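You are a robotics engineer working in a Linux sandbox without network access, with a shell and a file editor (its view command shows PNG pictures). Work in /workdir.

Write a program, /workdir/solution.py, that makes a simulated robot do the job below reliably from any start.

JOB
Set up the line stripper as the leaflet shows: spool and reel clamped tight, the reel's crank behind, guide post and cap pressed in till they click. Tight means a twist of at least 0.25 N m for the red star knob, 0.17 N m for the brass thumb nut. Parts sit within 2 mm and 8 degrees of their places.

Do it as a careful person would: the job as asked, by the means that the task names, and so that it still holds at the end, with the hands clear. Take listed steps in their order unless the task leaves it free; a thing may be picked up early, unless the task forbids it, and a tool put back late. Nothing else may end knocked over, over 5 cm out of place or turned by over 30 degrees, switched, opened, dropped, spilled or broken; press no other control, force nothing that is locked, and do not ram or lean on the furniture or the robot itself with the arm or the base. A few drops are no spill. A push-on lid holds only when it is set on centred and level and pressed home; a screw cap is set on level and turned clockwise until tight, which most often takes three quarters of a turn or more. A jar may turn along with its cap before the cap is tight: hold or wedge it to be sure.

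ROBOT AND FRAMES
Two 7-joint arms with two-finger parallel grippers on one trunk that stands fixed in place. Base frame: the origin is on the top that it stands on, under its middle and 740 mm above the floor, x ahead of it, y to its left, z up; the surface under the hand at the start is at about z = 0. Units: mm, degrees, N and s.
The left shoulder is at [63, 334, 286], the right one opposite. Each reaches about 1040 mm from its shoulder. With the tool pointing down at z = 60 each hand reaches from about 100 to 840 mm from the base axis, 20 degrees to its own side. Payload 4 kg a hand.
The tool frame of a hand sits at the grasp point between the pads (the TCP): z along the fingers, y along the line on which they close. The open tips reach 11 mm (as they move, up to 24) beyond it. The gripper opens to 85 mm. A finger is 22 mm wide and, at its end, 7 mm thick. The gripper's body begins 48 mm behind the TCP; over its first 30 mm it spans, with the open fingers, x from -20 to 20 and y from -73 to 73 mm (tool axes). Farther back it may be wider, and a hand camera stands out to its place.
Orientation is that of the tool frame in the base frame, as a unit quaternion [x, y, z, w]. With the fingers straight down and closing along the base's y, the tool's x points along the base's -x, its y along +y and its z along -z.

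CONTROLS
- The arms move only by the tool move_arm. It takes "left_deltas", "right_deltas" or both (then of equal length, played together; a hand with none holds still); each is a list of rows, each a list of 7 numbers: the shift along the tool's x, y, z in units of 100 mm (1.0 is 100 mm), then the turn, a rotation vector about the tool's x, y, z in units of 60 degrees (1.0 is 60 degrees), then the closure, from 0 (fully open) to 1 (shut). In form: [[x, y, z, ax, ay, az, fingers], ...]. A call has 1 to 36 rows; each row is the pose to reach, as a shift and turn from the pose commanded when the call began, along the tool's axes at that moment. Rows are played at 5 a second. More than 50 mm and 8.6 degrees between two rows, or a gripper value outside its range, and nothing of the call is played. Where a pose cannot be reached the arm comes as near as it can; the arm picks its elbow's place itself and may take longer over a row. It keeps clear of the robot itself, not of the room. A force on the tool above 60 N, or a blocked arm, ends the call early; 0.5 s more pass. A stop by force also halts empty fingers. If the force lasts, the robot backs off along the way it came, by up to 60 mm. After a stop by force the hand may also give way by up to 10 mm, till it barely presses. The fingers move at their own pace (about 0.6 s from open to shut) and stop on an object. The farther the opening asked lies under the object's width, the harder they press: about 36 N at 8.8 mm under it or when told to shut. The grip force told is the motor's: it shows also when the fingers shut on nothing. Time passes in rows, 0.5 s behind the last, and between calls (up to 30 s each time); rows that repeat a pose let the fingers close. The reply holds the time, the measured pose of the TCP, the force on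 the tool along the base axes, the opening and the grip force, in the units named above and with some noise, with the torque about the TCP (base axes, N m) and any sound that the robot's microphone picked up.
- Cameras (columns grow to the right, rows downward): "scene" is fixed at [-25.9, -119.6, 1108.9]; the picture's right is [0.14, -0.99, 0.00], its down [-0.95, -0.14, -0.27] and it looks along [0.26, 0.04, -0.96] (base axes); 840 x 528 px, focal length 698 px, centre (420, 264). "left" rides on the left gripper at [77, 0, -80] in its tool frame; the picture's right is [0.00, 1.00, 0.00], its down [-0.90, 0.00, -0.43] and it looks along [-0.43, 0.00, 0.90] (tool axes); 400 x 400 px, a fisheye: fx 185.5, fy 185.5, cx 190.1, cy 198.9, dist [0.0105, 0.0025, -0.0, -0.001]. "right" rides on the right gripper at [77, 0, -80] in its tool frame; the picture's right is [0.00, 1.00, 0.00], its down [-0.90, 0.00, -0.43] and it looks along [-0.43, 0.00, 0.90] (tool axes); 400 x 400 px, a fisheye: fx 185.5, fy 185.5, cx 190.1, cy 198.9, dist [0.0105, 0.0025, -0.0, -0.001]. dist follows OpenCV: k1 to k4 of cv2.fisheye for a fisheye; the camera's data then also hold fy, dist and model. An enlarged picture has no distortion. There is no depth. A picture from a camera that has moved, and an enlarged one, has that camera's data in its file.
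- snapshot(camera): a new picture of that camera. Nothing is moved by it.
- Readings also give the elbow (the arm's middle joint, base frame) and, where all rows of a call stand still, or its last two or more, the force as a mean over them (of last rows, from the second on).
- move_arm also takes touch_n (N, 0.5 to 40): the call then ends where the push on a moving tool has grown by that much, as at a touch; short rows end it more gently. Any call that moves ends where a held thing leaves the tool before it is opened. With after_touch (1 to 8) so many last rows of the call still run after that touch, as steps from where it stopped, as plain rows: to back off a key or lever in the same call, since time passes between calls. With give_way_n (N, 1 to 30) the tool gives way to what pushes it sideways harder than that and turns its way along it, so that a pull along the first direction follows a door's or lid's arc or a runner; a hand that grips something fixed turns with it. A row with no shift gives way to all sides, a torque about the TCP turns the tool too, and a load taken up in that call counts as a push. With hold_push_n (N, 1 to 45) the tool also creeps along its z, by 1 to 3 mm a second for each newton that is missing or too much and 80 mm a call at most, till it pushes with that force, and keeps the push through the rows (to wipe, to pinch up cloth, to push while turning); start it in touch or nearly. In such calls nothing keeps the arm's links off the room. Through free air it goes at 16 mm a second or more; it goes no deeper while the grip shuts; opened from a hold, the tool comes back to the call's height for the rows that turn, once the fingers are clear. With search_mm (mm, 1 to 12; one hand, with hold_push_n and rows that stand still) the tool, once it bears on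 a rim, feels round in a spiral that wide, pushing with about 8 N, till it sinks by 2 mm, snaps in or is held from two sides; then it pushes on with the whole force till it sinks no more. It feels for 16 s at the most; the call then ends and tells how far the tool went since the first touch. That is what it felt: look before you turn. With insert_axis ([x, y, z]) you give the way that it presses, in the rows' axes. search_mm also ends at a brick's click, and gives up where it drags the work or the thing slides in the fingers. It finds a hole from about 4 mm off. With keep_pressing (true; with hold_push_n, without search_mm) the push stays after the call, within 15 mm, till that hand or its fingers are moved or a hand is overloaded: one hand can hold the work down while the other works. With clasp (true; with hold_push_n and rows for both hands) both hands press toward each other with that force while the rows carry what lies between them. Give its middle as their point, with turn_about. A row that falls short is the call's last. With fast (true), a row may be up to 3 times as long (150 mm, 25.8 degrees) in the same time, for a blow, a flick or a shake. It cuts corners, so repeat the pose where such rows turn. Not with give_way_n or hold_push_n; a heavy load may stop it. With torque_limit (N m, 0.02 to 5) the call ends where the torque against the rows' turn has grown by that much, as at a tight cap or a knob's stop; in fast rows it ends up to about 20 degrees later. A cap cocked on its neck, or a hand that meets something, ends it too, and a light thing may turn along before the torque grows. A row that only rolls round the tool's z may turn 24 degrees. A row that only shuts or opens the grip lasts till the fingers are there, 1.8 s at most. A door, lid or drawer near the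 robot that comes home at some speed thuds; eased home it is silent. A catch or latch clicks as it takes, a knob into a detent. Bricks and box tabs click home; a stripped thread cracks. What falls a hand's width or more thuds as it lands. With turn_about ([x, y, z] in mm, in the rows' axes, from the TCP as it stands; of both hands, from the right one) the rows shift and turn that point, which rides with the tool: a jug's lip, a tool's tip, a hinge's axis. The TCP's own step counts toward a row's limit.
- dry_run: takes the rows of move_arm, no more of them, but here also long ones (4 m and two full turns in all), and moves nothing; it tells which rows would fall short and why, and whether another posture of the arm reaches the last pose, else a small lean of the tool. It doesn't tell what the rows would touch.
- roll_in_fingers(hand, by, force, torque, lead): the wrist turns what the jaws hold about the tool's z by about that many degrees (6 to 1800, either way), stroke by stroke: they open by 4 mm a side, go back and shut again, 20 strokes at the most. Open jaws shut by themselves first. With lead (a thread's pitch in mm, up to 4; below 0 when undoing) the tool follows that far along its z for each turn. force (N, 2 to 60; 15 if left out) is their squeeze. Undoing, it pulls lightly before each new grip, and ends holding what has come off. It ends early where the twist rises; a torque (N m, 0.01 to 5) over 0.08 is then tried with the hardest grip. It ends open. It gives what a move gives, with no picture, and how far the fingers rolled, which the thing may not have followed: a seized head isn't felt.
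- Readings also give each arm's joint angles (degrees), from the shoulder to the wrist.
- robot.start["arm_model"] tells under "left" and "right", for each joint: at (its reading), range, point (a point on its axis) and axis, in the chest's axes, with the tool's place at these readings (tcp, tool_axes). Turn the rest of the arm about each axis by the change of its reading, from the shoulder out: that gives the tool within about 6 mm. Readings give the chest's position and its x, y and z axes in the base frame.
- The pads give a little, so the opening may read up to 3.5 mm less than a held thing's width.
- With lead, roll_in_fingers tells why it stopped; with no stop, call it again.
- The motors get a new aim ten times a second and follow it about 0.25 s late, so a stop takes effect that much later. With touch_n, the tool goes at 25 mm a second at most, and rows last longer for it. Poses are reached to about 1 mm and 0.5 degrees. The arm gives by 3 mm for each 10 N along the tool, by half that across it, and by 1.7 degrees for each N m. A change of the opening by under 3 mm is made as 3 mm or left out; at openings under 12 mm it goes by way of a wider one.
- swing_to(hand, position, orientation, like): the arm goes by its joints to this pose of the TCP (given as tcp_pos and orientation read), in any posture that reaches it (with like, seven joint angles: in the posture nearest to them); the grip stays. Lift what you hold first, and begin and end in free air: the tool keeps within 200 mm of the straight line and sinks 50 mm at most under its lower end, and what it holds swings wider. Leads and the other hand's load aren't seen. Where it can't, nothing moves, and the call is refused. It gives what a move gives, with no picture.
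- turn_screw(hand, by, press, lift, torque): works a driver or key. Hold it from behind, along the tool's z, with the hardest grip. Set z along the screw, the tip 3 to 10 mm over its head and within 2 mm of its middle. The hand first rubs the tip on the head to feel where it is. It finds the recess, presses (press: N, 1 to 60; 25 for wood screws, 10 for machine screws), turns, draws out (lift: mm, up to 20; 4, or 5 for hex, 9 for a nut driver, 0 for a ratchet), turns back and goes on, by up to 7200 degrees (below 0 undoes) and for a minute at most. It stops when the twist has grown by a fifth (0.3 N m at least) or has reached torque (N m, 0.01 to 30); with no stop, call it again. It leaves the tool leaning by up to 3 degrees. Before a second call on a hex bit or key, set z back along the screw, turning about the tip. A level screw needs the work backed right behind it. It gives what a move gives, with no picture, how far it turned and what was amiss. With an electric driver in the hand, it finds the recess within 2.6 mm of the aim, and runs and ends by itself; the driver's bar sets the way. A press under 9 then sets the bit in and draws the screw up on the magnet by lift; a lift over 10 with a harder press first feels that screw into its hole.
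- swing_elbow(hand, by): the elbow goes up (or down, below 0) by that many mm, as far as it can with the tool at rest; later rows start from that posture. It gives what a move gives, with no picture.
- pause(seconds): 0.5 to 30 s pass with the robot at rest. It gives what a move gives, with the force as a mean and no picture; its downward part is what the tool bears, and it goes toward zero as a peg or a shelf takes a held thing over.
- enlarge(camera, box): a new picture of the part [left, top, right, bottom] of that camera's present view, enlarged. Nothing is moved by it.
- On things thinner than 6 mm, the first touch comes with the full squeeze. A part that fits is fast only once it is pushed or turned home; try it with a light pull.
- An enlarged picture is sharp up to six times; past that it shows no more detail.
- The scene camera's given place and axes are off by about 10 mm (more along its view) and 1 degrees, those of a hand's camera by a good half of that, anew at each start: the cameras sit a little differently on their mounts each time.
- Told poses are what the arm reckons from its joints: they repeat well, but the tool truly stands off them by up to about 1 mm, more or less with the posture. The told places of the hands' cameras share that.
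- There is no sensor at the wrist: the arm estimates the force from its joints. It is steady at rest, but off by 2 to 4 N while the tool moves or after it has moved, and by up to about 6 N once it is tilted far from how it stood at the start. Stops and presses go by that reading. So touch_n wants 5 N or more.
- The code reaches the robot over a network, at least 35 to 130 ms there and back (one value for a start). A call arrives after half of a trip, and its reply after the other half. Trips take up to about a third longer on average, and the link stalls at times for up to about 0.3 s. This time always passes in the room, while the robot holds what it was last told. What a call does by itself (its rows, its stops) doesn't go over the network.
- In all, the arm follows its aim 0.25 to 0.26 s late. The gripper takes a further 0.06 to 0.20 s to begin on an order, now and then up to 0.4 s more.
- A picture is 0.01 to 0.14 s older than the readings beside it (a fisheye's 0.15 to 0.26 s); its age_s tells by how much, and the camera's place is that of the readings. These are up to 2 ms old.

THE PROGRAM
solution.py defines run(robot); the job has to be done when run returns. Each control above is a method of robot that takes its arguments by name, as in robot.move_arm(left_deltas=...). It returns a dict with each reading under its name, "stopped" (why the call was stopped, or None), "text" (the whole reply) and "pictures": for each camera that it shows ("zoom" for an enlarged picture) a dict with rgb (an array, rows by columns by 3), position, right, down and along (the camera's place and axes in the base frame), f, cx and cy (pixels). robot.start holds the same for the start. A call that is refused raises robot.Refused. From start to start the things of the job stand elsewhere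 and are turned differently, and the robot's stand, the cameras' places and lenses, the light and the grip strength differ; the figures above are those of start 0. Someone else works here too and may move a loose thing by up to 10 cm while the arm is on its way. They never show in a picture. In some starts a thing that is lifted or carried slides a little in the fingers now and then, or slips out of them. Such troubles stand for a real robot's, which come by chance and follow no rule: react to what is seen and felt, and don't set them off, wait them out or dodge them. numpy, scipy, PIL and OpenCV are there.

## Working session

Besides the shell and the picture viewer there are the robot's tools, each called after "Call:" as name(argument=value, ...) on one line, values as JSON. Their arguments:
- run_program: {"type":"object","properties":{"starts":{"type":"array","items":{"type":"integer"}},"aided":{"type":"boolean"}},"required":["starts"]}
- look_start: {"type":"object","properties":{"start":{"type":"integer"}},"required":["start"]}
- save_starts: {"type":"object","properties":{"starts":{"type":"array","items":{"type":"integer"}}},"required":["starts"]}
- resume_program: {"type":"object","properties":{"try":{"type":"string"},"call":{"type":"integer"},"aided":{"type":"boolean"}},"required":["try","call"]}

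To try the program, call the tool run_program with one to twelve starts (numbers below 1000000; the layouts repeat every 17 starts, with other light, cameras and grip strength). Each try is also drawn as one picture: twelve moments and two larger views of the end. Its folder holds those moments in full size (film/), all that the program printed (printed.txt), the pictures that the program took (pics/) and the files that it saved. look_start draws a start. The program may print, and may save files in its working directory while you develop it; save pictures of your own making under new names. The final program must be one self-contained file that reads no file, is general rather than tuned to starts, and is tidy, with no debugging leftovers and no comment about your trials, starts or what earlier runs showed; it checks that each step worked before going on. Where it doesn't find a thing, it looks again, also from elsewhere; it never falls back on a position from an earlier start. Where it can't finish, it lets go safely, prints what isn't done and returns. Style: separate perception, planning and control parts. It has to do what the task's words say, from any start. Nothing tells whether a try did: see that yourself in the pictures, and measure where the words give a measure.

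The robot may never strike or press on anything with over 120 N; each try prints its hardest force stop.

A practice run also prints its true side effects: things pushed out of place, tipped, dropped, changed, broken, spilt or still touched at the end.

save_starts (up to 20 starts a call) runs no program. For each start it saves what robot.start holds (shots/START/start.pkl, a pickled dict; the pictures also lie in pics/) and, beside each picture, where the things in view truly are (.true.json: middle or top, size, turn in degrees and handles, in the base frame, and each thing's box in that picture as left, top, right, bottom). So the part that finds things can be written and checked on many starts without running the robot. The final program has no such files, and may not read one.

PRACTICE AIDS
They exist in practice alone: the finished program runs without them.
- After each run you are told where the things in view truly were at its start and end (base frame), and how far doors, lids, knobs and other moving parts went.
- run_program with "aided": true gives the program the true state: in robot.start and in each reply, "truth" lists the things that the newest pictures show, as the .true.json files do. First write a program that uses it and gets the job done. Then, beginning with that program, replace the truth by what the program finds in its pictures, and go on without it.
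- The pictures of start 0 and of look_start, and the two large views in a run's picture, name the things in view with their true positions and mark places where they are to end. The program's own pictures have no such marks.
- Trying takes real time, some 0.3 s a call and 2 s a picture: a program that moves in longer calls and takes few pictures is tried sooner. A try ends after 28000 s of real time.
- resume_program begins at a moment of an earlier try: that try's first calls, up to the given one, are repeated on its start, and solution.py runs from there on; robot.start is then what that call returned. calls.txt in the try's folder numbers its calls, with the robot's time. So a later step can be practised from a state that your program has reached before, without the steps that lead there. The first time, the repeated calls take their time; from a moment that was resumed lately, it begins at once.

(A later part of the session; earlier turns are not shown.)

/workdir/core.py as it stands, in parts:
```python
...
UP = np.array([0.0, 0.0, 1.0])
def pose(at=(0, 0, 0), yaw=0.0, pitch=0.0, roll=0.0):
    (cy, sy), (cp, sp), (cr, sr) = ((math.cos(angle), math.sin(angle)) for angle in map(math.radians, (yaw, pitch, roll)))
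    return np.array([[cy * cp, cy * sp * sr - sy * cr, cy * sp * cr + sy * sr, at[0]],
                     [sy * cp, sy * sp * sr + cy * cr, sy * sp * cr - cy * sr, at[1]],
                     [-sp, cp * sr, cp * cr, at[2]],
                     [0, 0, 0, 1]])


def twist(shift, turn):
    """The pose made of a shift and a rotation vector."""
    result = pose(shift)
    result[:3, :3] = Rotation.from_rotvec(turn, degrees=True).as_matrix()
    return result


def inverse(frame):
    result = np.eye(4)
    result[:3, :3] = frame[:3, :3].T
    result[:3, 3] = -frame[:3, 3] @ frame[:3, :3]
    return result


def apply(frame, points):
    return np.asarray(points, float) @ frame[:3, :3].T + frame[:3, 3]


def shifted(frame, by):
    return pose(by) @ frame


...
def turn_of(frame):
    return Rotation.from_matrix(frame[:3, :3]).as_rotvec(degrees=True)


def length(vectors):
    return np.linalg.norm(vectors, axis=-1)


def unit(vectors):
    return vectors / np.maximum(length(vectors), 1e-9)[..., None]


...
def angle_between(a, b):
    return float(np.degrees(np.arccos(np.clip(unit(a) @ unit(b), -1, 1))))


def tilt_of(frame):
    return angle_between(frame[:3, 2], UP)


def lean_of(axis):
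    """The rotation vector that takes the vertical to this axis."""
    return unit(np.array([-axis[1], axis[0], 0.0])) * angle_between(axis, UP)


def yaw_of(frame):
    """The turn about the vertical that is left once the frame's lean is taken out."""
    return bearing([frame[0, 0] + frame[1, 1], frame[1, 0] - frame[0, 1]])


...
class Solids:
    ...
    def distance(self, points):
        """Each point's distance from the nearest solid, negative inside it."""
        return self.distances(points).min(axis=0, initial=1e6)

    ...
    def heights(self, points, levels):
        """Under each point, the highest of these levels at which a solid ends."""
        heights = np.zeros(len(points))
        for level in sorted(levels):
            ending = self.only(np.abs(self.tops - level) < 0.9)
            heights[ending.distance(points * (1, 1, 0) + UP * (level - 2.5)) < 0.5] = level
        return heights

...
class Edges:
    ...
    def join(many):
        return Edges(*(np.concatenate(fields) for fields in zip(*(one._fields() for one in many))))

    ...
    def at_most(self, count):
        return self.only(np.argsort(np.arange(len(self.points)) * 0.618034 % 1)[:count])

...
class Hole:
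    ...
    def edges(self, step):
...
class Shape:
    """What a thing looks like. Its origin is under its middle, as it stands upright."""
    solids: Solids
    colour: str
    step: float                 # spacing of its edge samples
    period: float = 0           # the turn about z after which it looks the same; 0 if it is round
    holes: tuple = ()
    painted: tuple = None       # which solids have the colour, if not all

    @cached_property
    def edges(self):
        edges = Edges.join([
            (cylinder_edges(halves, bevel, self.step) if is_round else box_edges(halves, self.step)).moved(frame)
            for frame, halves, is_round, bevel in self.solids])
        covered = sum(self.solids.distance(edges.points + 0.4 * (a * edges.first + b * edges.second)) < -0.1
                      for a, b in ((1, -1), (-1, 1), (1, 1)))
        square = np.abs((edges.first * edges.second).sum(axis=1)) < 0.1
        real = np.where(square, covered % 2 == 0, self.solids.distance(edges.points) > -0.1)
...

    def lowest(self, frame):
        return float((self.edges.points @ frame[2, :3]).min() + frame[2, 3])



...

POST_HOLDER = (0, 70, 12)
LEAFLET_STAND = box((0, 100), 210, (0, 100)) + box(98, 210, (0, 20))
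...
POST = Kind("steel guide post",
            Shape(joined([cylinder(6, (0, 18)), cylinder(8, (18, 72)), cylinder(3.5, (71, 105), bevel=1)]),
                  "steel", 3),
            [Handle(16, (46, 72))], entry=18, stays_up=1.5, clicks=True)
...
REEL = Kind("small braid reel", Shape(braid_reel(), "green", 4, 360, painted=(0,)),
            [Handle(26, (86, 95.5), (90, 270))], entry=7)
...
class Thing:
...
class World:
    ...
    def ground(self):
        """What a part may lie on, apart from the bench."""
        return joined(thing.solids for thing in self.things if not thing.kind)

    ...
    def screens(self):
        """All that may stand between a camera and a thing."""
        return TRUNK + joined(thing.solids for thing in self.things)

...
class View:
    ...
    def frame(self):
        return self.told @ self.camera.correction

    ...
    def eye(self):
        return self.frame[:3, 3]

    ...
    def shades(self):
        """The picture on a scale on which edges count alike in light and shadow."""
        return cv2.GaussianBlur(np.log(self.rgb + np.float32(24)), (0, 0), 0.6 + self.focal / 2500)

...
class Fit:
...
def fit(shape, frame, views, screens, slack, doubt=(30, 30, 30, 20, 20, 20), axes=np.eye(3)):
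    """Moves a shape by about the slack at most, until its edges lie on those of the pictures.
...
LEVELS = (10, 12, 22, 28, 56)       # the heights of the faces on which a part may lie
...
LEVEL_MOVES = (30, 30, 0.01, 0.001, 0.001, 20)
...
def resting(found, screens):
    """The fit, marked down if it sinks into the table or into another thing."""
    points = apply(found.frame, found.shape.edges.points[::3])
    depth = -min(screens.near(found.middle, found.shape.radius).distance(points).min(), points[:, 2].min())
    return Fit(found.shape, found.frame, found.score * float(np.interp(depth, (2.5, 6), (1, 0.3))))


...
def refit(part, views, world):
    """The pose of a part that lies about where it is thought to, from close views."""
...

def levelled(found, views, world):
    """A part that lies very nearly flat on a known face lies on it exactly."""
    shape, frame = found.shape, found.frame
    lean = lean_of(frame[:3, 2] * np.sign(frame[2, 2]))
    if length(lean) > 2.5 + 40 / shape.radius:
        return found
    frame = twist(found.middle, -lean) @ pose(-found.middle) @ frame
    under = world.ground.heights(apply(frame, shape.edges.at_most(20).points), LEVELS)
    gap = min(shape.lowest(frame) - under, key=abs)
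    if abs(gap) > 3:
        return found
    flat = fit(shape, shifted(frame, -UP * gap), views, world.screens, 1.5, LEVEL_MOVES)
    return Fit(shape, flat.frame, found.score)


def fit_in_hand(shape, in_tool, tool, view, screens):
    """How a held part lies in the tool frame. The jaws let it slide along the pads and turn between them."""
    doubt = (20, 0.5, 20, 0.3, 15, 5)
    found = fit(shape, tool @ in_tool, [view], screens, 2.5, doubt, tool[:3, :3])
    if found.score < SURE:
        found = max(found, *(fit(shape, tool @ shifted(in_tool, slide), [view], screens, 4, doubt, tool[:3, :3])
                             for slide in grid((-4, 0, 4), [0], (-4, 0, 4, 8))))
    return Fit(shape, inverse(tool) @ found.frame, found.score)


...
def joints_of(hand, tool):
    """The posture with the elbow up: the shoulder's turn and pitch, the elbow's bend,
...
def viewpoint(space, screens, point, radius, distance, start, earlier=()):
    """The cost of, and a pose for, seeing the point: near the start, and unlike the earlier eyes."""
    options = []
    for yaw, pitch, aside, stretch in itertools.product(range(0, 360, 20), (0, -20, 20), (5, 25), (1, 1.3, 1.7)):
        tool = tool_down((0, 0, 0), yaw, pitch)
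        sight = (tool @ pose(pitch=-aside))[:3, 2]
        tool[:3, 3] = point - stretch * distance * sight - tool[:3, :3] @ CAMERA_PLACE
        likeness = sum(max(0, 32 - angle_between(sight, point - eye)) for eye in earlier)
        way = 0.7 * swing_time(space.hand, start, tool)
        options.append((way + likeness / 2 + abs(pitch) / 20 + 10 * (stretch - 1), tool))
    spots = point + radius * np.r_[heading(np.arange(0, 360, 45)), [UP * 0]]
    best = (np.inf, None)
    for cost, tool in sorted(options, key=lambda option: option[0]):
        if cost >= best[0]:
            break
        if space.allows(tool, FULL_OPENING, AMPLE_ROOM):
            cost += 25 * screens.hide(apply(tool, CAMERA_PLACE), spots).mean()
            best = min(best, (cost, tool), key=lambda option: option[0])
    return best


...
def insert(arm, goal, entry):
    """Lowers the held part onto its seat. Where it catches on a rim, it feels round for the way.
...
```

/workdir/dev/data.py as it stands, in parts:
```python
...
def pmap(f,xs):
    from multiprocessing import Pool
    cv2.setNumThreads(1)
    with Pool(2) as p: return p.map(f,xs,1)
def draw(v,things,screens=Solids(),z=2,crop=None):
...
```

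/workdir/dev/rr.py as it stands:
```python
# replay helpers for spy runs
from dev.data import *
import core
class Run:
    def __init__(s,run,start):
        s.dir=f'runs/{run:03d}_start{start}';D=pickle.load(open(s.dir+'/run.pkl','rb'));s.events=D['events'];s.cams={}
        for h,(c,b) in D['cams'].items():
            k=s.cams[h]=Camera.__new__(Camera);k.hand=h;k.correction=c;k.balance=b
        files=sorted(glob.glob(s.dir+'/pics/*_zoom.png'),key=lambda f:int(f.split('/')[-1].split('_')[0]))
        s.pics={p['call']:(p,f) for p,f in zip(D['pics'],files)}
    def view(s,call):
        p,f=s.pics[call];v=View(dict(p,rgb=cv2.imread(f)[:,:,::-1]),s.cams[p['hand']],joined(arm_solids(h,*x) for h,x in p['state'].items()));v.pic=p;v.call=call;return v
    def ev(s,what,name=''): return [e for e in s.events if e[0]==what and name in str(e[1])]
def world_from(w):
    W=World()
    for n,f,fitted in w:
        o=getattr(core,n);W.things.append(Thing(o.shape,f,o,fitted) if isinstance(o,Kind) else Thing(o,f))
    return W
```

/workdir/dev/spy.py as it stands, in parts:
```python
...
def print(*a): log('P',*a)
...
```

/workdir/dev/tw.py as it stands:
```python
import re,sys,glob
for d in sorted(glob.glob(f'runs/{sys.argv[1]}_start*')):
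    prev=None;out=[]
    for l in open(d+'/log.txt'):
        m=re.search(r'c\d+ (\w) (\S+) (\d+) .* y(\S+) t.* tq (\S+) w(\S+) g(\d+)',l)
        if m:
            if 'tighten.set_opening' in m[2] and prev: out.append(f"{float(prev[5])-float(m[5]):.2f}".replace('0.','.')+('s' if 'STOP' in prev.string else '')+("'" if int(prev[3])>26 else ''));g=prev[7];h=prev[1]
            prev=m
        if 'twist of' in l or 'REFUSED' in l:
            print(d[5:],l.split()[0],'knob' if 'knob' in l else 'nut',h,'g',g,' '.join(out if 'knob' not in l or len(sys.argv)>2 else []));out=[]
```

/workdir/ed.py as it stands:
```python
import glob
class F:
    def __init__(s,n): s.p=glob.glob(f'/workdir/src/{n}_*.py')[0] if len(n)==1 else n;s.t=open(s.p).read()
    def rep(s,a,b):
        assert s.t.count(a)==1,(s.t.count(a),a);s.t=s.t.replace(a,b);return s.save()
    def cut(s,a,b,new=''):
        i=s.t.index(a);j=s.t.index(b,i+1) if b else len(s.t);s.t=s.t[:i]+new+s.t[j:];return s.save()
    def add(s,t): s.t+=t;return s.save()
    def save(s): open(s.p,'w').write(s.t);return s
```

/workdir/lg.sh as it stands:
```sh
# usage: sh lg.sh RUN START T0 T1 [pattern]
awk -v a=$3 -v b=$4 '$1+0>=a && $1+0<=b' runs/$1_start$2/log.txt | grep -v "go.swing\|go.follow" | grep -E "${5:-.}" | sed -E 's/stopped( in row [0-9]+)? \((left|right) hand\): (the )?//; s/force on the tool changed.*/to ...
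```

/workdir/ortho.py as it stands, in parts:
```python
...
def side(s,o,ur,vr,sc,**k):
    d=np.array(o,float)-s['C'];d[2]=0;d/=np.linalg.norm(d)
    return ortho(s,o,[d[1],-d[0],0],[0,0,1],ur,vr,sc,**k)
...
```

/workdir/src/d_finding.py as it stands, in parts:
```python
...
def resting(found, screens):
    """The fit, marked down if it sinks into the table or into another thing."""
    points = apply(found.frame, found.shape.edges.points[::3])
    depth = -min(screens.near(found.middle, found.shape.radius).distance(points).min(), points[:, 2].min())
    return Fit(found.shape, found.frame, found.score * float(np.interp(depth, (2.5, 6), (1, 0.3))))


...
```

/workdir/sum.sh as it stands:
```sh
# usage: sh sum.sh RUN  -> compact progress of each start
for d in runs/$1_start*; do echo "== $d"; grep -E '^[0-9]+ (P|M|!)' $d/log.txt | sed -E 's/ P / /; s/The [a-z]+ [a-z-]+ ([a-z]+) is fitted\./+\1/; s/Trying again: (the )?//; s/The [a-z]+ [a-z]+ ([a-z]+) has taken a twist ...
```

```bash
cd /workdir && sh lg.sh 018 14 3131 3290 "^[0-9]+ [FTPH] " | head -20; sh lg.sh 018 16 3420 3545 "^[0-9]+ [FTPH] " | head -20; echo; sh lg.sh 018 4 1977 2035 "^[0-9]+ [FTPH] "|head; echo; sh lg.sh 018 0 2191 2330 | head -40; echo; sh lg.sh 018 3 229 305 | head -30
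```

```text
3131 F clamp [259.4 77.5 33] y-90.8 t0.0 s 0.51 truth [260 77 33] y-91.0 t0 [1951, 1953]
3131 P The clamp is fitted.
3143 F nut [230.5 -147.2 7] y-51.4 t0.0 s 0.54 truth [231 -148 7] y-89.0 t0 [1956, 1958]
3148 F nut [230.5 -147.3 7] y0.0 t0.0 s 0.62 truth [231 -148 7] y-89.0 t0 [1960, 1962]
3160 F clamp [225.8 -337.4 15] y-86.0 t0.0 s 0.68 truth [226 -338 15] y-86.0 t0 [1964, 1966]
3160 T clamp 0s None
3160 T clamp 0s right 33 o70 [226.7 -337.3 34.9] y4.0 t20.0 -> [460.4 -198.9 24.9] y90.0 t20.0
3160 T clamp 1s right 23 o36 [460.4 -199.7 26.3] y0.0 t0.0 -> [260.4 -86.8 54.3] y90.0 t0.0
3171 H clamp d [-1.3 0.1 2.2] [0 0.3 -0.2] s 0.71 at [223.9 -338.2 13.5] truth [226 -338 15] y-86.0 t0 1972
3178 H clamp d [-0.6 0.1 0.9] [-0 0.1 0] s 0.69 at [461.1 -203.2 22.9] truth [461 -200 25] y0.0 t0 1977
3192 F nut [231 -147.4 7] y-51.4 t0.0 s 0.67 truth [231 -148 7] y-89.0 t0 [1983, 1985]
3199 F nut [231.3 -147.5 7] y103.0 t0.0 s 0.52 truth [231 -148 7] y-89.0 t0 [1987, 1989]
3208 F clamp [460.4 -199.2 5] y0.6 t0.0 s 0.71 truth [460 -199 5] y0.0 t0 [1992, 1994]
3208 T clamp 0s right 23 o36 [460.4 -199.2 26.3] y0.6 t0.0 -> [260.4 -86.8 54.3] y90.0 t0.0
3224 H clamp d [-3.1 -0.2 3.1] [-0 -1.1 -0.2] s 0.61 at [457.4 -198.8 2] truth [460 -199 5] y0.0 t0 2000
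3232 H clamp d [0.6 0.2 -1.1] [0 1.2 0] s 0.59 at [260.4 -88.5 70.1] truth [260 -87 72] y90.0 t0 2005
3248 F nut [231.3 -148.5 7] y-51.4 t0.0 s 0.72 truth [231 -148 7] y-89.0 t0 [2011, 2013]
3252 F nut [231.3 -148 7] y103.0 t0.0 s 0.65 truth [231 -148 7] y-89.0 t0 [2015, 2017]
3258 F clamp [260.6 -86.8 33] y90.5 t0.0 s 0.55 truth [260 -87 33] y90.0 t0 [2019, 2021]
3258 P The clamp is fitted.
3420 F clamp [208.6 -73.1 33] y89.4 t0.0 s 0.62 truth [210 -73 33] y90.0 t0 [1995, 1997]
3420 P The clamp is fitted.
3428 F clamp [315.5 -461.3 15] y87.7 t0.0 s 0.64 truth [315 -462 15] y-92.0 t0 [2000, 2002]
3428 T clamp 1s None
3428 T clamp 1s right 22 o36 [315.5 -461.3 36.3] y-92.3 t0.0 -> [379 -244.3 27.8] y-90.0 t0.0
3428 T clamp 1s left 25 o36 [379 -242.4 27.7] y-90.0 t5.0 -> [209 -234.3 54.2] y-90.0 t5.0
3442 H clamp d [-1.6 -0.1 1.9] [-0 -1.4 0.1] s 0.71 at [314.7 -459.7 13.1] truth [315 -462 15] y-92.0 t0 2008
3450 H clamp d [0.6 0.2 -0.4] [0 0.5 -0] s 0.60 at [378.2 -243.9 25.4] truth [379 -245 27] y-90.0 t0 2013
3461 F clamp [378.7 -244.9 5] y89.6 t0.0 s 0.61 truth [380 -245 5] y-90.0 t0 [2019, 2021]
3461 T clamp 1s left 23 o36 [378.7 -244.9 26.3] y-90.4 t0.0 -> [209 -236.2 54.3] y-90.0 t0.0
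3490 H clamp d [-1.5 0.4 2] [0 -0.7 -0.1] s 0.61 at [379 -242.8 3.2] truth [380 -245 5] y-90.0 t0 2031
3498 H clamp d [-0 0 -0.5] [-0 -0.7 -0.2] s 0.58 at [209.4 -235.1 70.1] truth [210 -237 72] y-90.0 t0 2036
3514 F clamp [208.7 -235.7 33] y90.1 t0.0 s 0.56 truth [210 -237 33] y-90.0 t0 [2042, 2046]
3514 P The clamp is fitted.
3529 F nut [111.9 -476.1 7] y-0.0 t0.0 s 0.58 truth [112 -477 7] y56.0 t0 [2052, 2054]
3529 T nut 0s None
3534 F nut [111.9 -475.9 7] y-0.0 t0.0 s 0.76 truth [112 -477 7] y56.0 t0 [2056, 2058]
3534 P Trying again: there is no way to take the nut.
3539 F nut [111.8 -476.1 7] y-0.0 t0.0 s 0.76 truth [112 -477 7] y56.0 t0 [2060, 2062]
3539 T nut 1s None

1977 F post [216.4 -37.9 49.1] y91.8 t70.7 s 0.19 truth [444 -34 65] y-90.0 t0 [1120, 1122, 1124]
1977 P Trying again: no post is to be seen.
1977 P The post is fitted.
2027 F roller [180.2 -299.3 15.3] y-179.1 t90.5 s 0.57 truth [180 -299 15] y91.0 t90 [1153, 1155, 1158]
2032 F roller [180 -299.7 16.2] y-178.8 t89.5 s 0.59 truth [180 -299 15] y91.0 t90 [1160, 1162]
2032 T roller 1s None
2032 T roller 1s None
2032 T roller 0s None
2032 T roller 0s None
2032 T roller 0s None

2191 F post [505.2 39.7 42.6] y89.3 t62.1 s 0.31 truth [437 68 65] y-93.0 t0 [1179, 1181, 1183]
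2191 P Trying again: no post is to be seen.
2191 !FAILED Traceback (most recent call last):
2191 STATE 1183
2191 P The post is fitted.
2197 F roller [486.9 23 11.9] y-1.6 t89.7 s 0.57 truth [486 23 15] y-91.0 t90 [1185, 1187]
2197 T roller 0s None
2197 T roller 0s None
2197 T roller 0s None
2197 T roller 0s None
2197 T roller 0s None
2197 T roller 0s None
2197 T roller 0s None
2197 T roller 0s None
2197 T roller 0s None
2197 T roller 0s None
2197 T roller 0s None
2197 T roller 0s None
2197 T roller 0s None
2205 F cap [432.7 -140.2 5.7] y-0.2 t7.5 s 0.55 truth [432 -140 8] y-44.0 t0 [1189, 1191]
2205 T cap 18s right 21 o32 [433 -140.2 28.3] y104.8 t7.5 -> [340.6 -32.2 41.9] y105.0 t0.0
2205 T cap 7s left 17 o32 [339.8 -29.3 39.9] y-90.0 t0.0 -> [329.7 50.7 141.7] y-89.9 t0.0
2234 c1192 r _take.set_opening 1 [407.2 -96.1 111] y119.7 t20.0 f [1 -3 1] tq -0.11 w32.5 g0 q3 -1 
2235 C True [432.9 -140.2 5.4] y-0.1 t7.3
2240 c1195 r reach_down.feel 20 [433.4 -140.3 28.7] y104.9 t7.6 f [0 -3 -0] tq -0.07 w32.5 g0 q3 1 
2242 c1196 r grip.set_opening 2 [433.4 -140.1 28.9] y104.9 t7.6 f [0 -3 0] tq -0.07 w17.7 g36 q3 1 
2242 H cap d [1.1 0.2 -2.1] [-0 -0.9 -0] s 0.63 at [433.3 -138.6 7.6] truth [433 -140 8] y-43.0 t0 1197
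2244 c1198 r lift.feel 10 [433 -140.3 53.6] y104.8 t7.6 f [0 0 0] tq -0.23 w17.7 g35 q3 -0 
2249 H cap d [-0.5 0.1 0.5] [-0 -0.5 -0] s 0.64 at [340.8 -28.5 40.8] truth [340 -29 41] y-43.0 t8 1202
2251 c1203 r _put.follow 3 [340.5 -31.9 52.7] y104.8 t0.3 f [-0 -3 2] tq 0.05 w17.7 g35 q3 -1 
2254 c1204 r lower.feel 15 [340.7 -31.8 41.6] y104.8 t0.1 f [-2 -2 -0] tq -0.17 w17.7 g35 q3 -2 STOP touch
2255 c1205 r let_go.set_opening 2 [340.6 -31.8 41.6] y104.8 t0.1 f [-1 -2 -0] tq -0.17 w24.9 g0 q3 -2 
2261 F roller [486.3 23.1 13.1] y-1.2 t90.1 s 0.73 truth [486 23 15] y-91.0 t90 [1208, 1210]
2261 T roller 0s None
2261 T roller 0s None
2261 T roller 0s None
2261 T roller 0s None
2261 T roller 0s None
2261 T roller 0s None
2261 T roller 0s None

229 F plate [284.8 104.3 65.4] y-2.1 t0.9 s 0.50 truth [285 105 65] y-90.0 t0 [108, 111]
229 STATE 111
229 P The plate is fitted.
238 F spool [459.5 255.7 50] y10.6 t0.0 s 0.63 truth [460 256 50] y101.0 t0 [113, 115]
238 T spool 0s left 15 o48 [459.5 255.7 104.9] y-79.4 t0.0 -> [284.8 104.6 164.9] y-90.0 t0.0
251 c119 l _take.set_opening 1 [350.1 479.9 420] y-0.2 t0.1 f [1 -0 0] tq 0.02 w48.4 g0 q3 3 
254 C True [459.5 255.7 50] y9.6 t0.0
259 c122 l reach_down.feel 21 [459.3 256 105.4] y-80.2 t0.4 f [-0 0 2] tq 0.13 w48.4 g0 q3 -2 
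261 c123 l grip.set_opening 2 [459.3 256 105.7] y-80.8 t0.3 f [-0 1 1] tq 0.13 w33.9 g41 q3 -2 
261 H spool d [-1.2 -0.3 0.4] [-0.2 0.3 -1.5] s 0.74 at [459.7 256.9 49.9] truth [459 256 50] y101.0 t0 124
264 c125 l lift.feel 10 [459.1 256.2 130.5] y-80.8 t0.3 f [-1 0 -0] tq 0.00 w33.9 g41 q3 -2 
266 P Trying again: the spool has slipped out.
267 c127 l _do_step._free_hand 2 [459.5 256.4 291.4] y-80.7 t0.3 f [-0 -1 0] tq 0.16 w0.0 g33 q3 -3 
268 c128 l _free_hand.set_opening 1 [459.4 256.4 291.3] y-80.7 t0.3 f [-1 -1 0] tq 0.16 w41.3 g0 q3 -3 
270 c129 l _free_hand.follow 6 [458.9 256.2 351.9] y-80.7 t0.3 f [1 0 -0] tq -0.10 w41.3 g0 q3 -3 
278 S spool 7s [318 235 62] 0.53
295 F spool [318 235 61.7] y-112.8 t89.8 s 0.46 truth [319 235 62] y96.0 t90 [141, 143, 145]
304 F spool [317.7 235.8 62.3] y-139.6 t89.9 s 0.46 truth [319 235 62] y96.0 t90 [147, 149]
304 T spool 0s None
304 P Trying again: there is no way to take the spool.
```

```bash
cd /workdir
cat > tmp/t.py <<'EOF'
from dev.rr import *
def job(st):
    R=Run(18,st);E={'left':[],'right':[]};mv=[]
    for e in R.ev('refit'):
        k=KINDS[e[1]];W=world_from(e[4])
        if e[6]<.45 or k in(REEL,POST): continue
        for c in e[3]:
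            v=R.view(c);m=apply(e[5],k.shape.middle)
            T=[t for t in v.pic['truth'] if t['name']==e[1] and length(t['centre']-m)<5 and t['tilt']<1]
            if not T or tilt_of(e[5])>15: continue
            F=pose(T[0]['centre'],yaw_of(e[5]))@pose(-k.shape.middle)
            f=fit(k.shape,F,[v],W.screens,3,LEVEL_MOVES)
            if f.score>.4: E[v.camera.hand].append(np.r_[(f.middle-T[0]['centre'])@v.frame[:3,:2],(f.middle-T[0]['centre'])[:2]])
            tool=v.pic['state'][v.camera.hand][0];mv.append(apply(inverse(tool),v.told[:3,3]))
    s=f'{st} settle {np.std(mv,0)}\n'
    for h,a in E.items():
        if a: s+=f' {h} {len(a)} mean {np.mean(a,0)} sd {np.std(a,0)} corr {R.cams[h].correction[:3,3]} {turn_of(R.cams[h].correction)}\n'
    return s
print(''.join(pmap(job,[0,3,4,6,14,16])))
EOF
./py tmp/t.py; grep -h " H " runs/018_start*/log.txt | awk 'NR%2==0' | sed -E 's/.* H [a-z]+ [a-z-]+ ([a-z]+) d (\[[^]]*\]).*/\1\2/' | tr '\n' ' '
```

```text
0 settle [0.29 1.33 0.38]
 left 20 mean [-0.19 0.17 -0.26 0.04] sd [0.46 0.44 0.57 0.44] corr [ 2.4 2.83 -7.88] [ 0.26 0.2 -0.04]
 right 32 mean [ 0.27 -0.28 -0.1 0.37] sd [0.46 0.38 0.51 0.47] corr [-2.18 -0.04 -3.17] [0.82 0.11 0.06]
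3 settle [0.19 1.18 0.39]
 left 11 mean [-0.43 0.59 -0.35 -0.25] sd [0.33 0.46 0.79 0.52] corr [ 5.51 1.25 -2.08] [0.69 0.77 0.56]
 right 30 mean [ 0.3 0.23 -0.31 -0.21] sd [0.4 0.36 0.4 0.47] corr [-1.88 1.89 -4.04] [-0.07 -0.47 0.07]
4 settle [0.23 1.4 0.39]
 left 18 mean [ 0.39 0.25 -0.34 -0.31] sd [0.46 0.48 0.46 0.54] corr [ 3.78 -1.85 3.76] [-0.18 0.27 0.54]
 right 24 mean [0.18 0.24 0.26 0.13] sd [0.42 0.5 0.42 0.58] corr [-1.6 -0.69 -3.99] [ 0.05 0.32 -0.25]
6 settle [0.19 1.32 0.4 ]
 left 24 mean [ 0.21 0.39 -0.13 -0.45] sd [0.36 0.42 0.45 0.5 ] corr [ 3.98 -1.41 6.41] [-0.08 0.21 0.3 ]
 right 25 mean [-0.47 0.01 -0.14 -0.34] sd [0.34 0.52 0.48 0.57] corr [ 0.39 -6.32 5.15] [ 0.11 -0.34 -0.04]
14 settle [0.21 1.08 0.28]
 left 21 mean [-0.19 0.1 0.37 0.31] sd [0.64 0.33 0.39 0.47] corr [ 2.06 -4.4 11.47] [0.02 0.14 0.11]
 right 74 mean [0.05 0.14 0.07 0.34] sd [0.42 0.38 0.41 0.41] corr [-0.88 -5.04 1.87] [-0.39 -0.4 -0.44]
16 settle [0.22 1.04 0.32]
 left 15 mean [ 0.34 0.32 -0.44 0.23] sd [0.59 0.47 0.51 0.67] corr [-1.28 -5.26 -6.57] [-0.1 -0.49 -0.68]
 right 65 mean [ 0. 0.62 -0.55 0.67] sd [0.73 0.38 0.68 0.6 ] corr [ 0.26 -2.57 -7.12] [-0.37 -0.32 -0.12]
plate[-0.1 0. -0. ] spool[0.1 0.1 -0.3] disc[0. -0.1 0.4] knob[0. 0.3 0. ] cap[-0.5 0.1 0.5] cap[-0.8 0.1 0.9] cap[-1.1 0.1 0.8] cap[0.5 0.1 -0.4] cap[-0.1 -0.2 -0.3] cap[0.1 -0. -1.2] cap[-0. 0. 0.9] reel[0.7 -0. -0.7] clamp[0.5 -0.4 -1.1] clamp[0.8 -0.1 -0.8] clamp[0.7 0.3 0.5] nut[0.3 0. -0.3] nut[-0.8 0.1 0.9] plate[0.3 -0.1 0.3] spool[-0.2 0.2 -0.2] disc[-0.4 -0.3 -0. ] knob[0.4 0.3 0.2] roller[-0. 0. 0.4] cap[-0.3 0.2 -0.3] reel[0.1 0.2 0.1] clamp[0.1 -0.2 0.2] clamp[-0. -0.1 -0.3] clamp[-0.6 0.1 0.9] clamp[0.6 0.2 -1.1] plate[-0.1 -0.2 0.3] spool[-0.1 -0.1 0. ] disc[-0.5 0. 0.4] knob[-0.4 -0.3 0.6] roller[-0.1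 -0.2 0.2] cap[0.1 -0. 0.1] reel[-0.3 -0.1 -1. ] clamp[1. -0.3 -1.8] clamp[0.6 0.2 -0.4] clamp[-0. 0. -0.5] plate[-0. -0.1 0.5] disc[0.5 0.2 -0.1] knob[-1.3 -0.5 1.5] roller[-1.8 -1. 1.1] roller[-0.4 -0.9 -0.3] cap[-2.9 0.2 2.5] cap[-1.7 0.3 2.8] cap[-0.4 -0.6 0.1] reel[0.1 0.5 -0. ] clamp[-2.1 0. 2.3] clamp[-1.1 0.3 1.7] nut[-0.5 0.4 0. ] nut[0.9 0.2 -1.7] plate[0.5 0.6 0.1] spool[-0.6 0.1 0.4] disc[-0.8 0.4 1. ] knob[-0.6 0.2 1.6] cap[-0.2 0.2 1.8] cap[-1.6 0.2 2. ] cap[-0.9 0.2 4.6] cap[1.1 0.2 -1.5] reel[-0.7 0.1 -0.3] clamp[-1.2 0.7 2.9] clamp[-2.3 0.4 3.4] nut[0.6 0.3 -0.3] nut[0.3 0.3 -0.5] plate[0.7 -0.7 -0.1] spool[-0.5 0.1 0.7] disc[-0.6 0.2 0.8] knob[-1.3 0.4 1.3] roller[-0.4 -0.3 0.5] roller[-0.3 -0.5 0.6] cap[-0.4 -0.2 0.9] reel[-0.2 -0.5 0. ] clamp[-3.3 -0.2 3.4] clamp[-1.7 -0.2 2.1] nut[1.1 -0.3 -0.6] nut[1. 0.2 -0.6] 
```

```bash
cd /workdir && cat > tmp/e.py <<'EOF'
from ed import F
F('a').rep('''    painted: tuple = None       # which solids have the colour, if not all
''','''    painted: tuple = None       # which solids have the colour, if not all
    sunk: float = 0             # how much of its foot may stand in a hole
''').rep('''    def lowest(self, frame):''','''    def resting_axis(self, frame):
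        """Its direction that would be vertical if it lay on its nearest face or side."""
        up = frame[2, :3]
        if abs(up[2]) > 0.7 or self.period > 90:
            return frame[:3, :3] @ unit(up * (np.abs(up) == np.abs(up).max()))
        return frame[:3, :3] @ unit(up * (1, 1, 0))

    def lowest(self, frame):''')
F('b').rep('''"steel", 3),''','''"steel", 3, sunk=18),''').rep("POST_HOLDER = (0, 70, 12)","POST_HOLDER = (0, 70, 12.5)")
d=F('d')
d.rep('''    points = apply(found.frame, found.shape.edges.points[::3])
''','''    points = found.shape.edges.points[::3]
    points = apply(found.frame, points[points[:, 2] > found.shape.sunk - 0.1])
''')
d.cut('def levelled(','def fit_in_hand','''def levelled(found, views, world):
    """A part that lies nearly level does so exactly, and right on a known face, if the views allow that."""
    shape = found.shape
    lean = lean_of(shape.resting_axis(found.frame))
    if length(lean) > 14:
        return found
    frame = twist(found.middle, -lean) @ pose(-found.middle) @ found.frame
    under = world.ground.heights(apply(frame, shape.edges.at_most(20).points), LEVELS)
    gap = min(shape.lowest(frame) - under, key=abs)
    options = [(frame, UPRIGHT_MOVES)]
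    if abs(gap) < 3.6 and not (shape.sunk and tilt_of(frame) < 1):
        options.insert(0, (shifted(frame, -UP * gap), LEVEL_MOVES))
    for start, moves in options:
        level = fit(shape, start, views, world.screens, 2.5, moves)
        RATIOS.append(round(level.score/found.score,2))
        if level.score > 0.75 * found.score:
            return Fit(shape, level.frame, found.score)
    return found


''').rep('''ASKEW =''','''UPRIGHT_MOVES = (30, 30, 30, 0.001, 0.001, 20)
RATIOS=[]
ASKEW =''')
F('e').rep("max(0, 32 - angle_between(sight, point - eye))","max(0, 50 - angle_between(sight, point - eye))")
EOF
PYTHONPATH=. python3 tmp/e.py; cat > dev/refits.py <<'EOF'
from dev.rr import *
RUN=int(sys.argv[1])
def job(st):
    R=Run(RUN,st);s='';seen=Counter();n=0
    for e in R.ev('refit'):
        k=KINDS[e[1]];W=world_from(e[4])
        if not e[3]: continue
        m=apply(e[5],k.shape.middle)
        T=[t for t in R.pics[e[3][0]][0]['truth'] if t['name']==e[1] and length(t['centre']-m)<15]
        if not T: continue
        t=T[0];key=(e[1],tuple(t['centre']));seen[key]+=1
        if seen[key]>2: continue
        V=[R.view(c) for c in e[3]];getattr(core,'RATIOS',[]).clear();n+=1
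        f=refit(Thing(k.shape,e[2],k,handled=e[7]),V,W);d=f.middle-t['centre'];tl=tilt_of(f.frame)
        if k.reversible: tl=min(tl,180-tl)
        r=getattr(core,'RATIOS',[])
        if length(d)>1.6 or abs(tl-t['tilt'])>2.5 or f.score<.45 or r and (min(r)<.85 or 1<t['tilt']%90):
            s+=f"{st} {e[3][0]} {e[1].split()[-1]} z{t['centre'][2]:.0f} d{d.round(1)} t{tl:.0f}/{t['tilt']} s{f.score:.2f} {r} a{angle_between(V[0].eye-m,V[-1].eye-m):.0f}\n"
    return s+f'{st}: {n} fits\n'
print(''.join(pmap(job,[int(a) for a in sys.argv[2:]])))
EOF
timeout 550 ./py dev/refits.py 18 0 3 4 6 14 16
```

```text
0 1185 roller z15 d[ 0.6 0.5 -0. ] t90/90 s0.57 [0.81] a33
0 1212 cap z20 d[-0.4 -0. -0.5] t0/0 s0.67 [0.84] a37
0 1274 roller z15 d[-0.4 -0.4 0. ] t90/90 s0.60 [0.8] a41
0: 36 fits
3 83 plate z14 d[-0.9 1.8 -2.4] t19/18 s0.59 [] a39
3 147 spool z62 d[-1.4 0.9 -0. ] t90/90 s0.46 [0.95] a34
3 364 post z65 d[ 1.7 -0.2 -7.9] t0/0 s0.41 [1.13] a32
3 377 post z65 d[-0.2 -0.1 0.6] t0/0 s0.45 [1.0] a34
3 1573 cap z8 d[-0.9 -1.3 -0.5] t180/180 s0.61 [1.0] a35
3 1652 cap z64 d[ -4.4 -1.4 -13. ] t19/0 s0.15 [] a58
3 1887 clamp z15 d[-0.7 0.3 0.9] t0/0 s0.68 [0.73, 0.88] a45
3 1991 nut z7 d[0.3 0.3 0. ] t0/0 s0.72 [0.82] a42
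3 2057 nut z45 d[-0.1 -0.3 1.7] t0/0 s0.62 [0.99] a37
3: 31 fits
4 82 roller z15 d[-0.5 -0.1 -2.1] t19/90 s0.28 [] a34
4 106 plate z11 d[ 0.9 -0. 0. ] t13/13 s0.68 [0.53] a40
4 137 spool z50 d[0.5 1.7 0. ] t0/0 s0.52 [0.92] a32
4 190 knob z8 d[-0.6 -1. -0. ] t0/0 s0.77 [0.81] a32
4 1283 cap z9 d[0.1 2.2 0. ] t90/90 s0.57 [0.98] a39
4: 32 fits
6 342 post z65 d[-0.2 0.3 0.5] t0/0 s0.43 [1.05] a55
6 1054 roller z46 d[ 4.1 4.1 -13.7] t15/0 s0.07 [] a33
6 1536 cap z18 d[-0.8 1. -1.8] t0/0 s0.66 [0.67, 1.0] a38
6: 28 fits
14 114 spool z50 d[ 0.8 1.5 -0. ] t0/0 s0.62 [0.78] a36
14 162 knob z15 d[ 0.2 1.4 -1.6] t33/33 s0.74 [] a38
14 341 post z65 d[ 0.6 -1.2 -1.3] t0/0 s0.47 [0.98] a32
14 1016 roller z22 d[ 0.3 -0.4 -0. ] t0/0 s0.70 [0.81] a40
14 1929 clamp z5 d[-0.1 -0.2 0. ] t0/0 s0.64 [0.82] a43
14 1992 clamp z5 d[ 0.6 -0.1 -1.2] t0/0 s0.71 [0.73, 0.97] a39
14 2019 clamp z33 d[0.5 0.5 1.3] t0/0 s0.55 [0.73, 0.98] a38
14: 24 fits
16 102 plate z5 d[ 0.3 -0.2 1.2] t0/0 s0.64 [0.69, 0.96] a39
16 127 spool z47 d[0.1 0.7 1.4] t8/8 s0.54 [0.39, 0.38] a36
16 149 spool z110 d[-1.4 -0.1 0.9] t0/0 s0.54 [0.94] a41
16 1975 clamp z15 d[-0.7 1.1 1.8] t0/0 s0.66 [0.72, 0.9] a40
16 2000 clamp z15 d[-0.8 0.4 1.2] t0/0 s0.64 [0.72, 0.9] a42
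16 2042 clamp z33 d[-1.3 1.3 0. ] t0/0 s0.56 [1.02] a39
16: 23 fits
```

```bash
cd /workdir && cat > dev/showfit.py <<'EOF'
from dev.rr import *
ims=[]
for a in sys.argv[2:]:
    st,c=map(int,a.split(':'));R=Run(int(sys.argv[1]),st)
    e=[e for e in R.ev('refit') if c in e[3]][0];k=KINDS[e[1]];W=world_from(e[4]);V=[R.view(c) for c in e[3]]
    f=refit(Thing(k.shape,e[2],k,handled=e[7]),V,W);print(a,apply(e[2],k.shape.middle),tilt_of(e[2]),f.middle,tilt_of(f.frame),f.score)
    for v in V[:2]: ims+=[draw(v,[(k.shape,f.frame)],W.screens,crop=280)]
save(ims,4)
EOF
./py dev/showfit.py 18 3:364 6:342 4:82 3:147
```

```text
3:364 [412.32 36.36 64.17] 0.22527511585875215 [413.66 36.79 57.08] 3.1945284701301985e-06 0.40556615515131733
6:342 [384.5 231.88 64.72] 0.1762373620180717 [384.84 232.32 65.54] 1.4787793334710982e-06 0.4268783473363919
4:82 [ 179.5 -299.39 10.6 ] 17.08787359997606 [ 179.5 -299.09 12.88] 19.373956377782918 0.28021915528556657
3:147 [317.99 234.96 61.7 ] 89.76669403488386 [317.62 235.9 61.96] 90.00000106774725 0.4571678170435933
```

View /workdir/tmp/a.png

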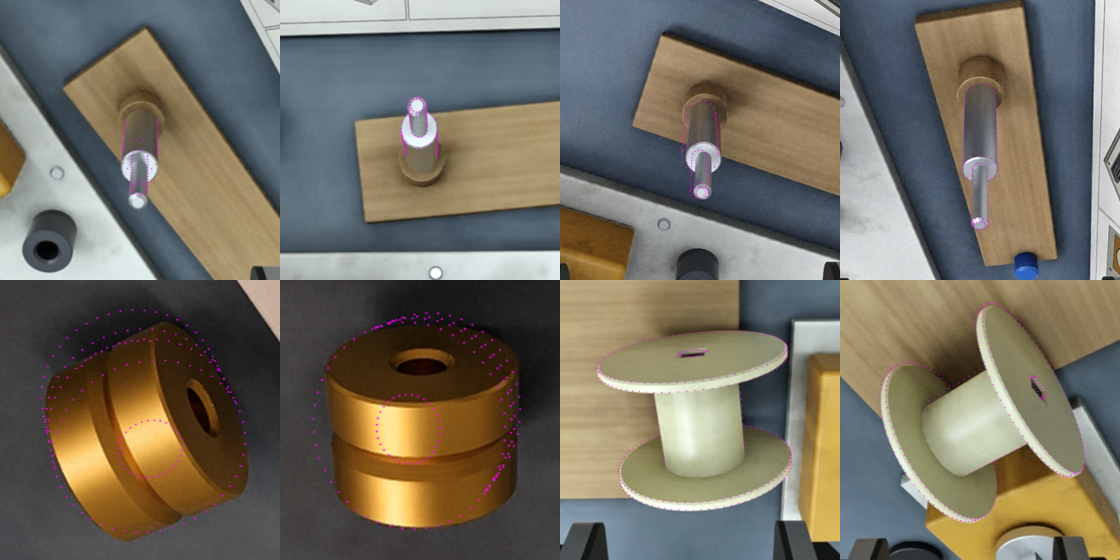

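```bash
cd /workdir && cat > tmp/t.py <<'EOF'
from dev.rr import *
for st,c in ((3,364),(6,342),(14,341)):
    R=Run(18,st)
    e=[e for e in R.ev('refit') if c in e[3]][0];W=world_from(e[4]);V=[R.view(c) for c in e[3]]
    f=fit(POST.shape,e[2],V,W.screens,4);print(f.middle,f.score,resting(f,W.screens).score,POST.shape.sunk)
    p=POST.shape.edges.points[::3];p=p[p[:,2]>17.9];d=W.screens.distance(apply(f.frame,p));print(d.min(),p[d.argmin()])
    print([ (n,F[:3,3]) for n,F,_ in e[4] if n=='NARROW_BOARD'])
EOF
./py tmp/t.py; grep -n "def resting" -A8 src/d_finding.py
```

```text
[413.71 36.64 62.87] 0.40556615515131733 0.40556615515131733 18
-1.7781400446055127 [-5.83 1.44 18. ]
[('NARROW_BOARD', array([418.05, -33.53, -0. ]))]
[384.95 232.32 65.04] 0.423696428719047 0.423696428719047 18
0.3927554120686345 [-4.82 -6.38 18. ]
[('NARROW_BOARD', array([384.04, 161.62, -0. ]))]
[428.73 192.83 64.34] 0.45717051135668463 0.45717051135668463 18
-0.3044222616995036 [-4.82 6.38 18. ]
[('NARROW_BOARD', array([426.71, 124.1 , -0. ]))]
249:def resting(found, screens):
250-    """The fit, marked down if it sinks into the table or into another thing."""
251-    points = found.shape.edges.points[::3]
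252-    points = apply(found.frame, points[points[:, 2] > found.shape.sunk - 0.1])
253-    depth = -min(screens.near(found.middle, found.shape.radius).distance(points).min(), points[:, 2].min())
254-    return Fit(found.shape, found.frame, found.score * float(np.interp(depth, (2.5, 6), (1, 0.3))))
255-
256-
257-def either_way(kind, found, views, screens):
```

```bash
cd /workdir && cat > tmp/t.py <<'EOF'
from dev.rr import *
for st in (3,6):
    R=Run(18,st);D=[]
    calls=sorted(R.pics)
    for c in [c for c in calls if c+1 in R.pics and c-1 not in R.pics][:60]:
        a,b=R.view(c),R.view(c+1)
        if a.camera is not b.camera: continue
        sh=(b.centre-a.centre*b.focal/a.focal)
        M=np.array([[b.focal/a.focal,0,sh[0]],[0,b.focal/a.focal,sh[1]]])
        A=cv2.warpAffine(a.shades.mean(2),M,(400,400),flags=cv2.INTER_CUBIC);w=int(min(a.size[0]*M[0,0]+sh[0]-4,60))
        if w<15: continue
        h=min(a.size[1],b.size[1])-8
        try: cc,m=cv2.findTransformECC(A[8:h,2:w],b.shades.mean(2)[8:h,2:w],np.eye(2,3,dtype='f'),cv2.MOTION_TRANSLATION)
        except cv2.error: continue
        t=inverse(a.told)@b.told
        D.append([*(m[:,2]/b.focal*400),length(t[:3,3]),length(turn_of(t)),a.pic['age_s']])
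    D=np.array(D);print(st,len(D),'rms',np.sqrt((D**2).mean(0)),'max',np.abs(D).max(0))
for st,c in ((3,364),(6,342),(14,341)):
    R=Run(18,st)
    e=[e for e in R.ev('refit') if c in e[3]][0];W=world_from(e[4]);V=[R.view(c) for c in e[3]]
    t=[t for t in V[0].pic['truth'] if 'post' in t['name']][0];F=pose(t['centre'])@pose(-POST.shape.middle)
    for v in V:
        f=fit(POST.shape,F,[v],W.screens,4,LEVEL_MOVES);print(st,v.call,v.camera.hand,(f.middle-t['centre'])@v.frame[:3,:2],round(f.score,2),length(v.eye-f.middle).round(),joints_of(v.camera.hand,v.pic['state'][v.camera.hand][0]).round())
EOF
./py tmp/t.py
```

```text
3 56 rms [1.44 0.39 0.21 0.06 0.23] max [8.6 1.08 0.77 0.34 0.26]
6 56 rms [0.91 0.47 0.19 0.03 0.2 ] max [4.58 1.58 0.37 0.09 0.23]
3 364 left [1.36 1.01] 0.62 278.0 [-36. 23. 90. -0. 67. -96.]
3 366 left [0.3 0.53] 0.55 280.0 [-65. 9. 116. 24. 49. -80.]
6 342 left [1.25 0.81] 0.61 270.0 [-14. 12. 106. 0. 62. -34.]
6 344 left [-0.26 0.36] 0.65 265.0 [ 13. 15. 110. -21. 64. -56.]
6 346 left [ 0.2 -0.13] 0.61 266.0 [ 6. -9. 136. -22. 41. -119.]
14 341 left [1.18 1.45] 0.56 264.0 [-16. 17. 100. 0. 64. -76.]
14 343 left [-0.06 0.03] 0.64 259.0 [ 5. 4. 124. -26. 46. -98.]
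14 347 left [0.45 0.77] 0.56 264.0 [-42. -7. 132. 20. 42. -56.]
```

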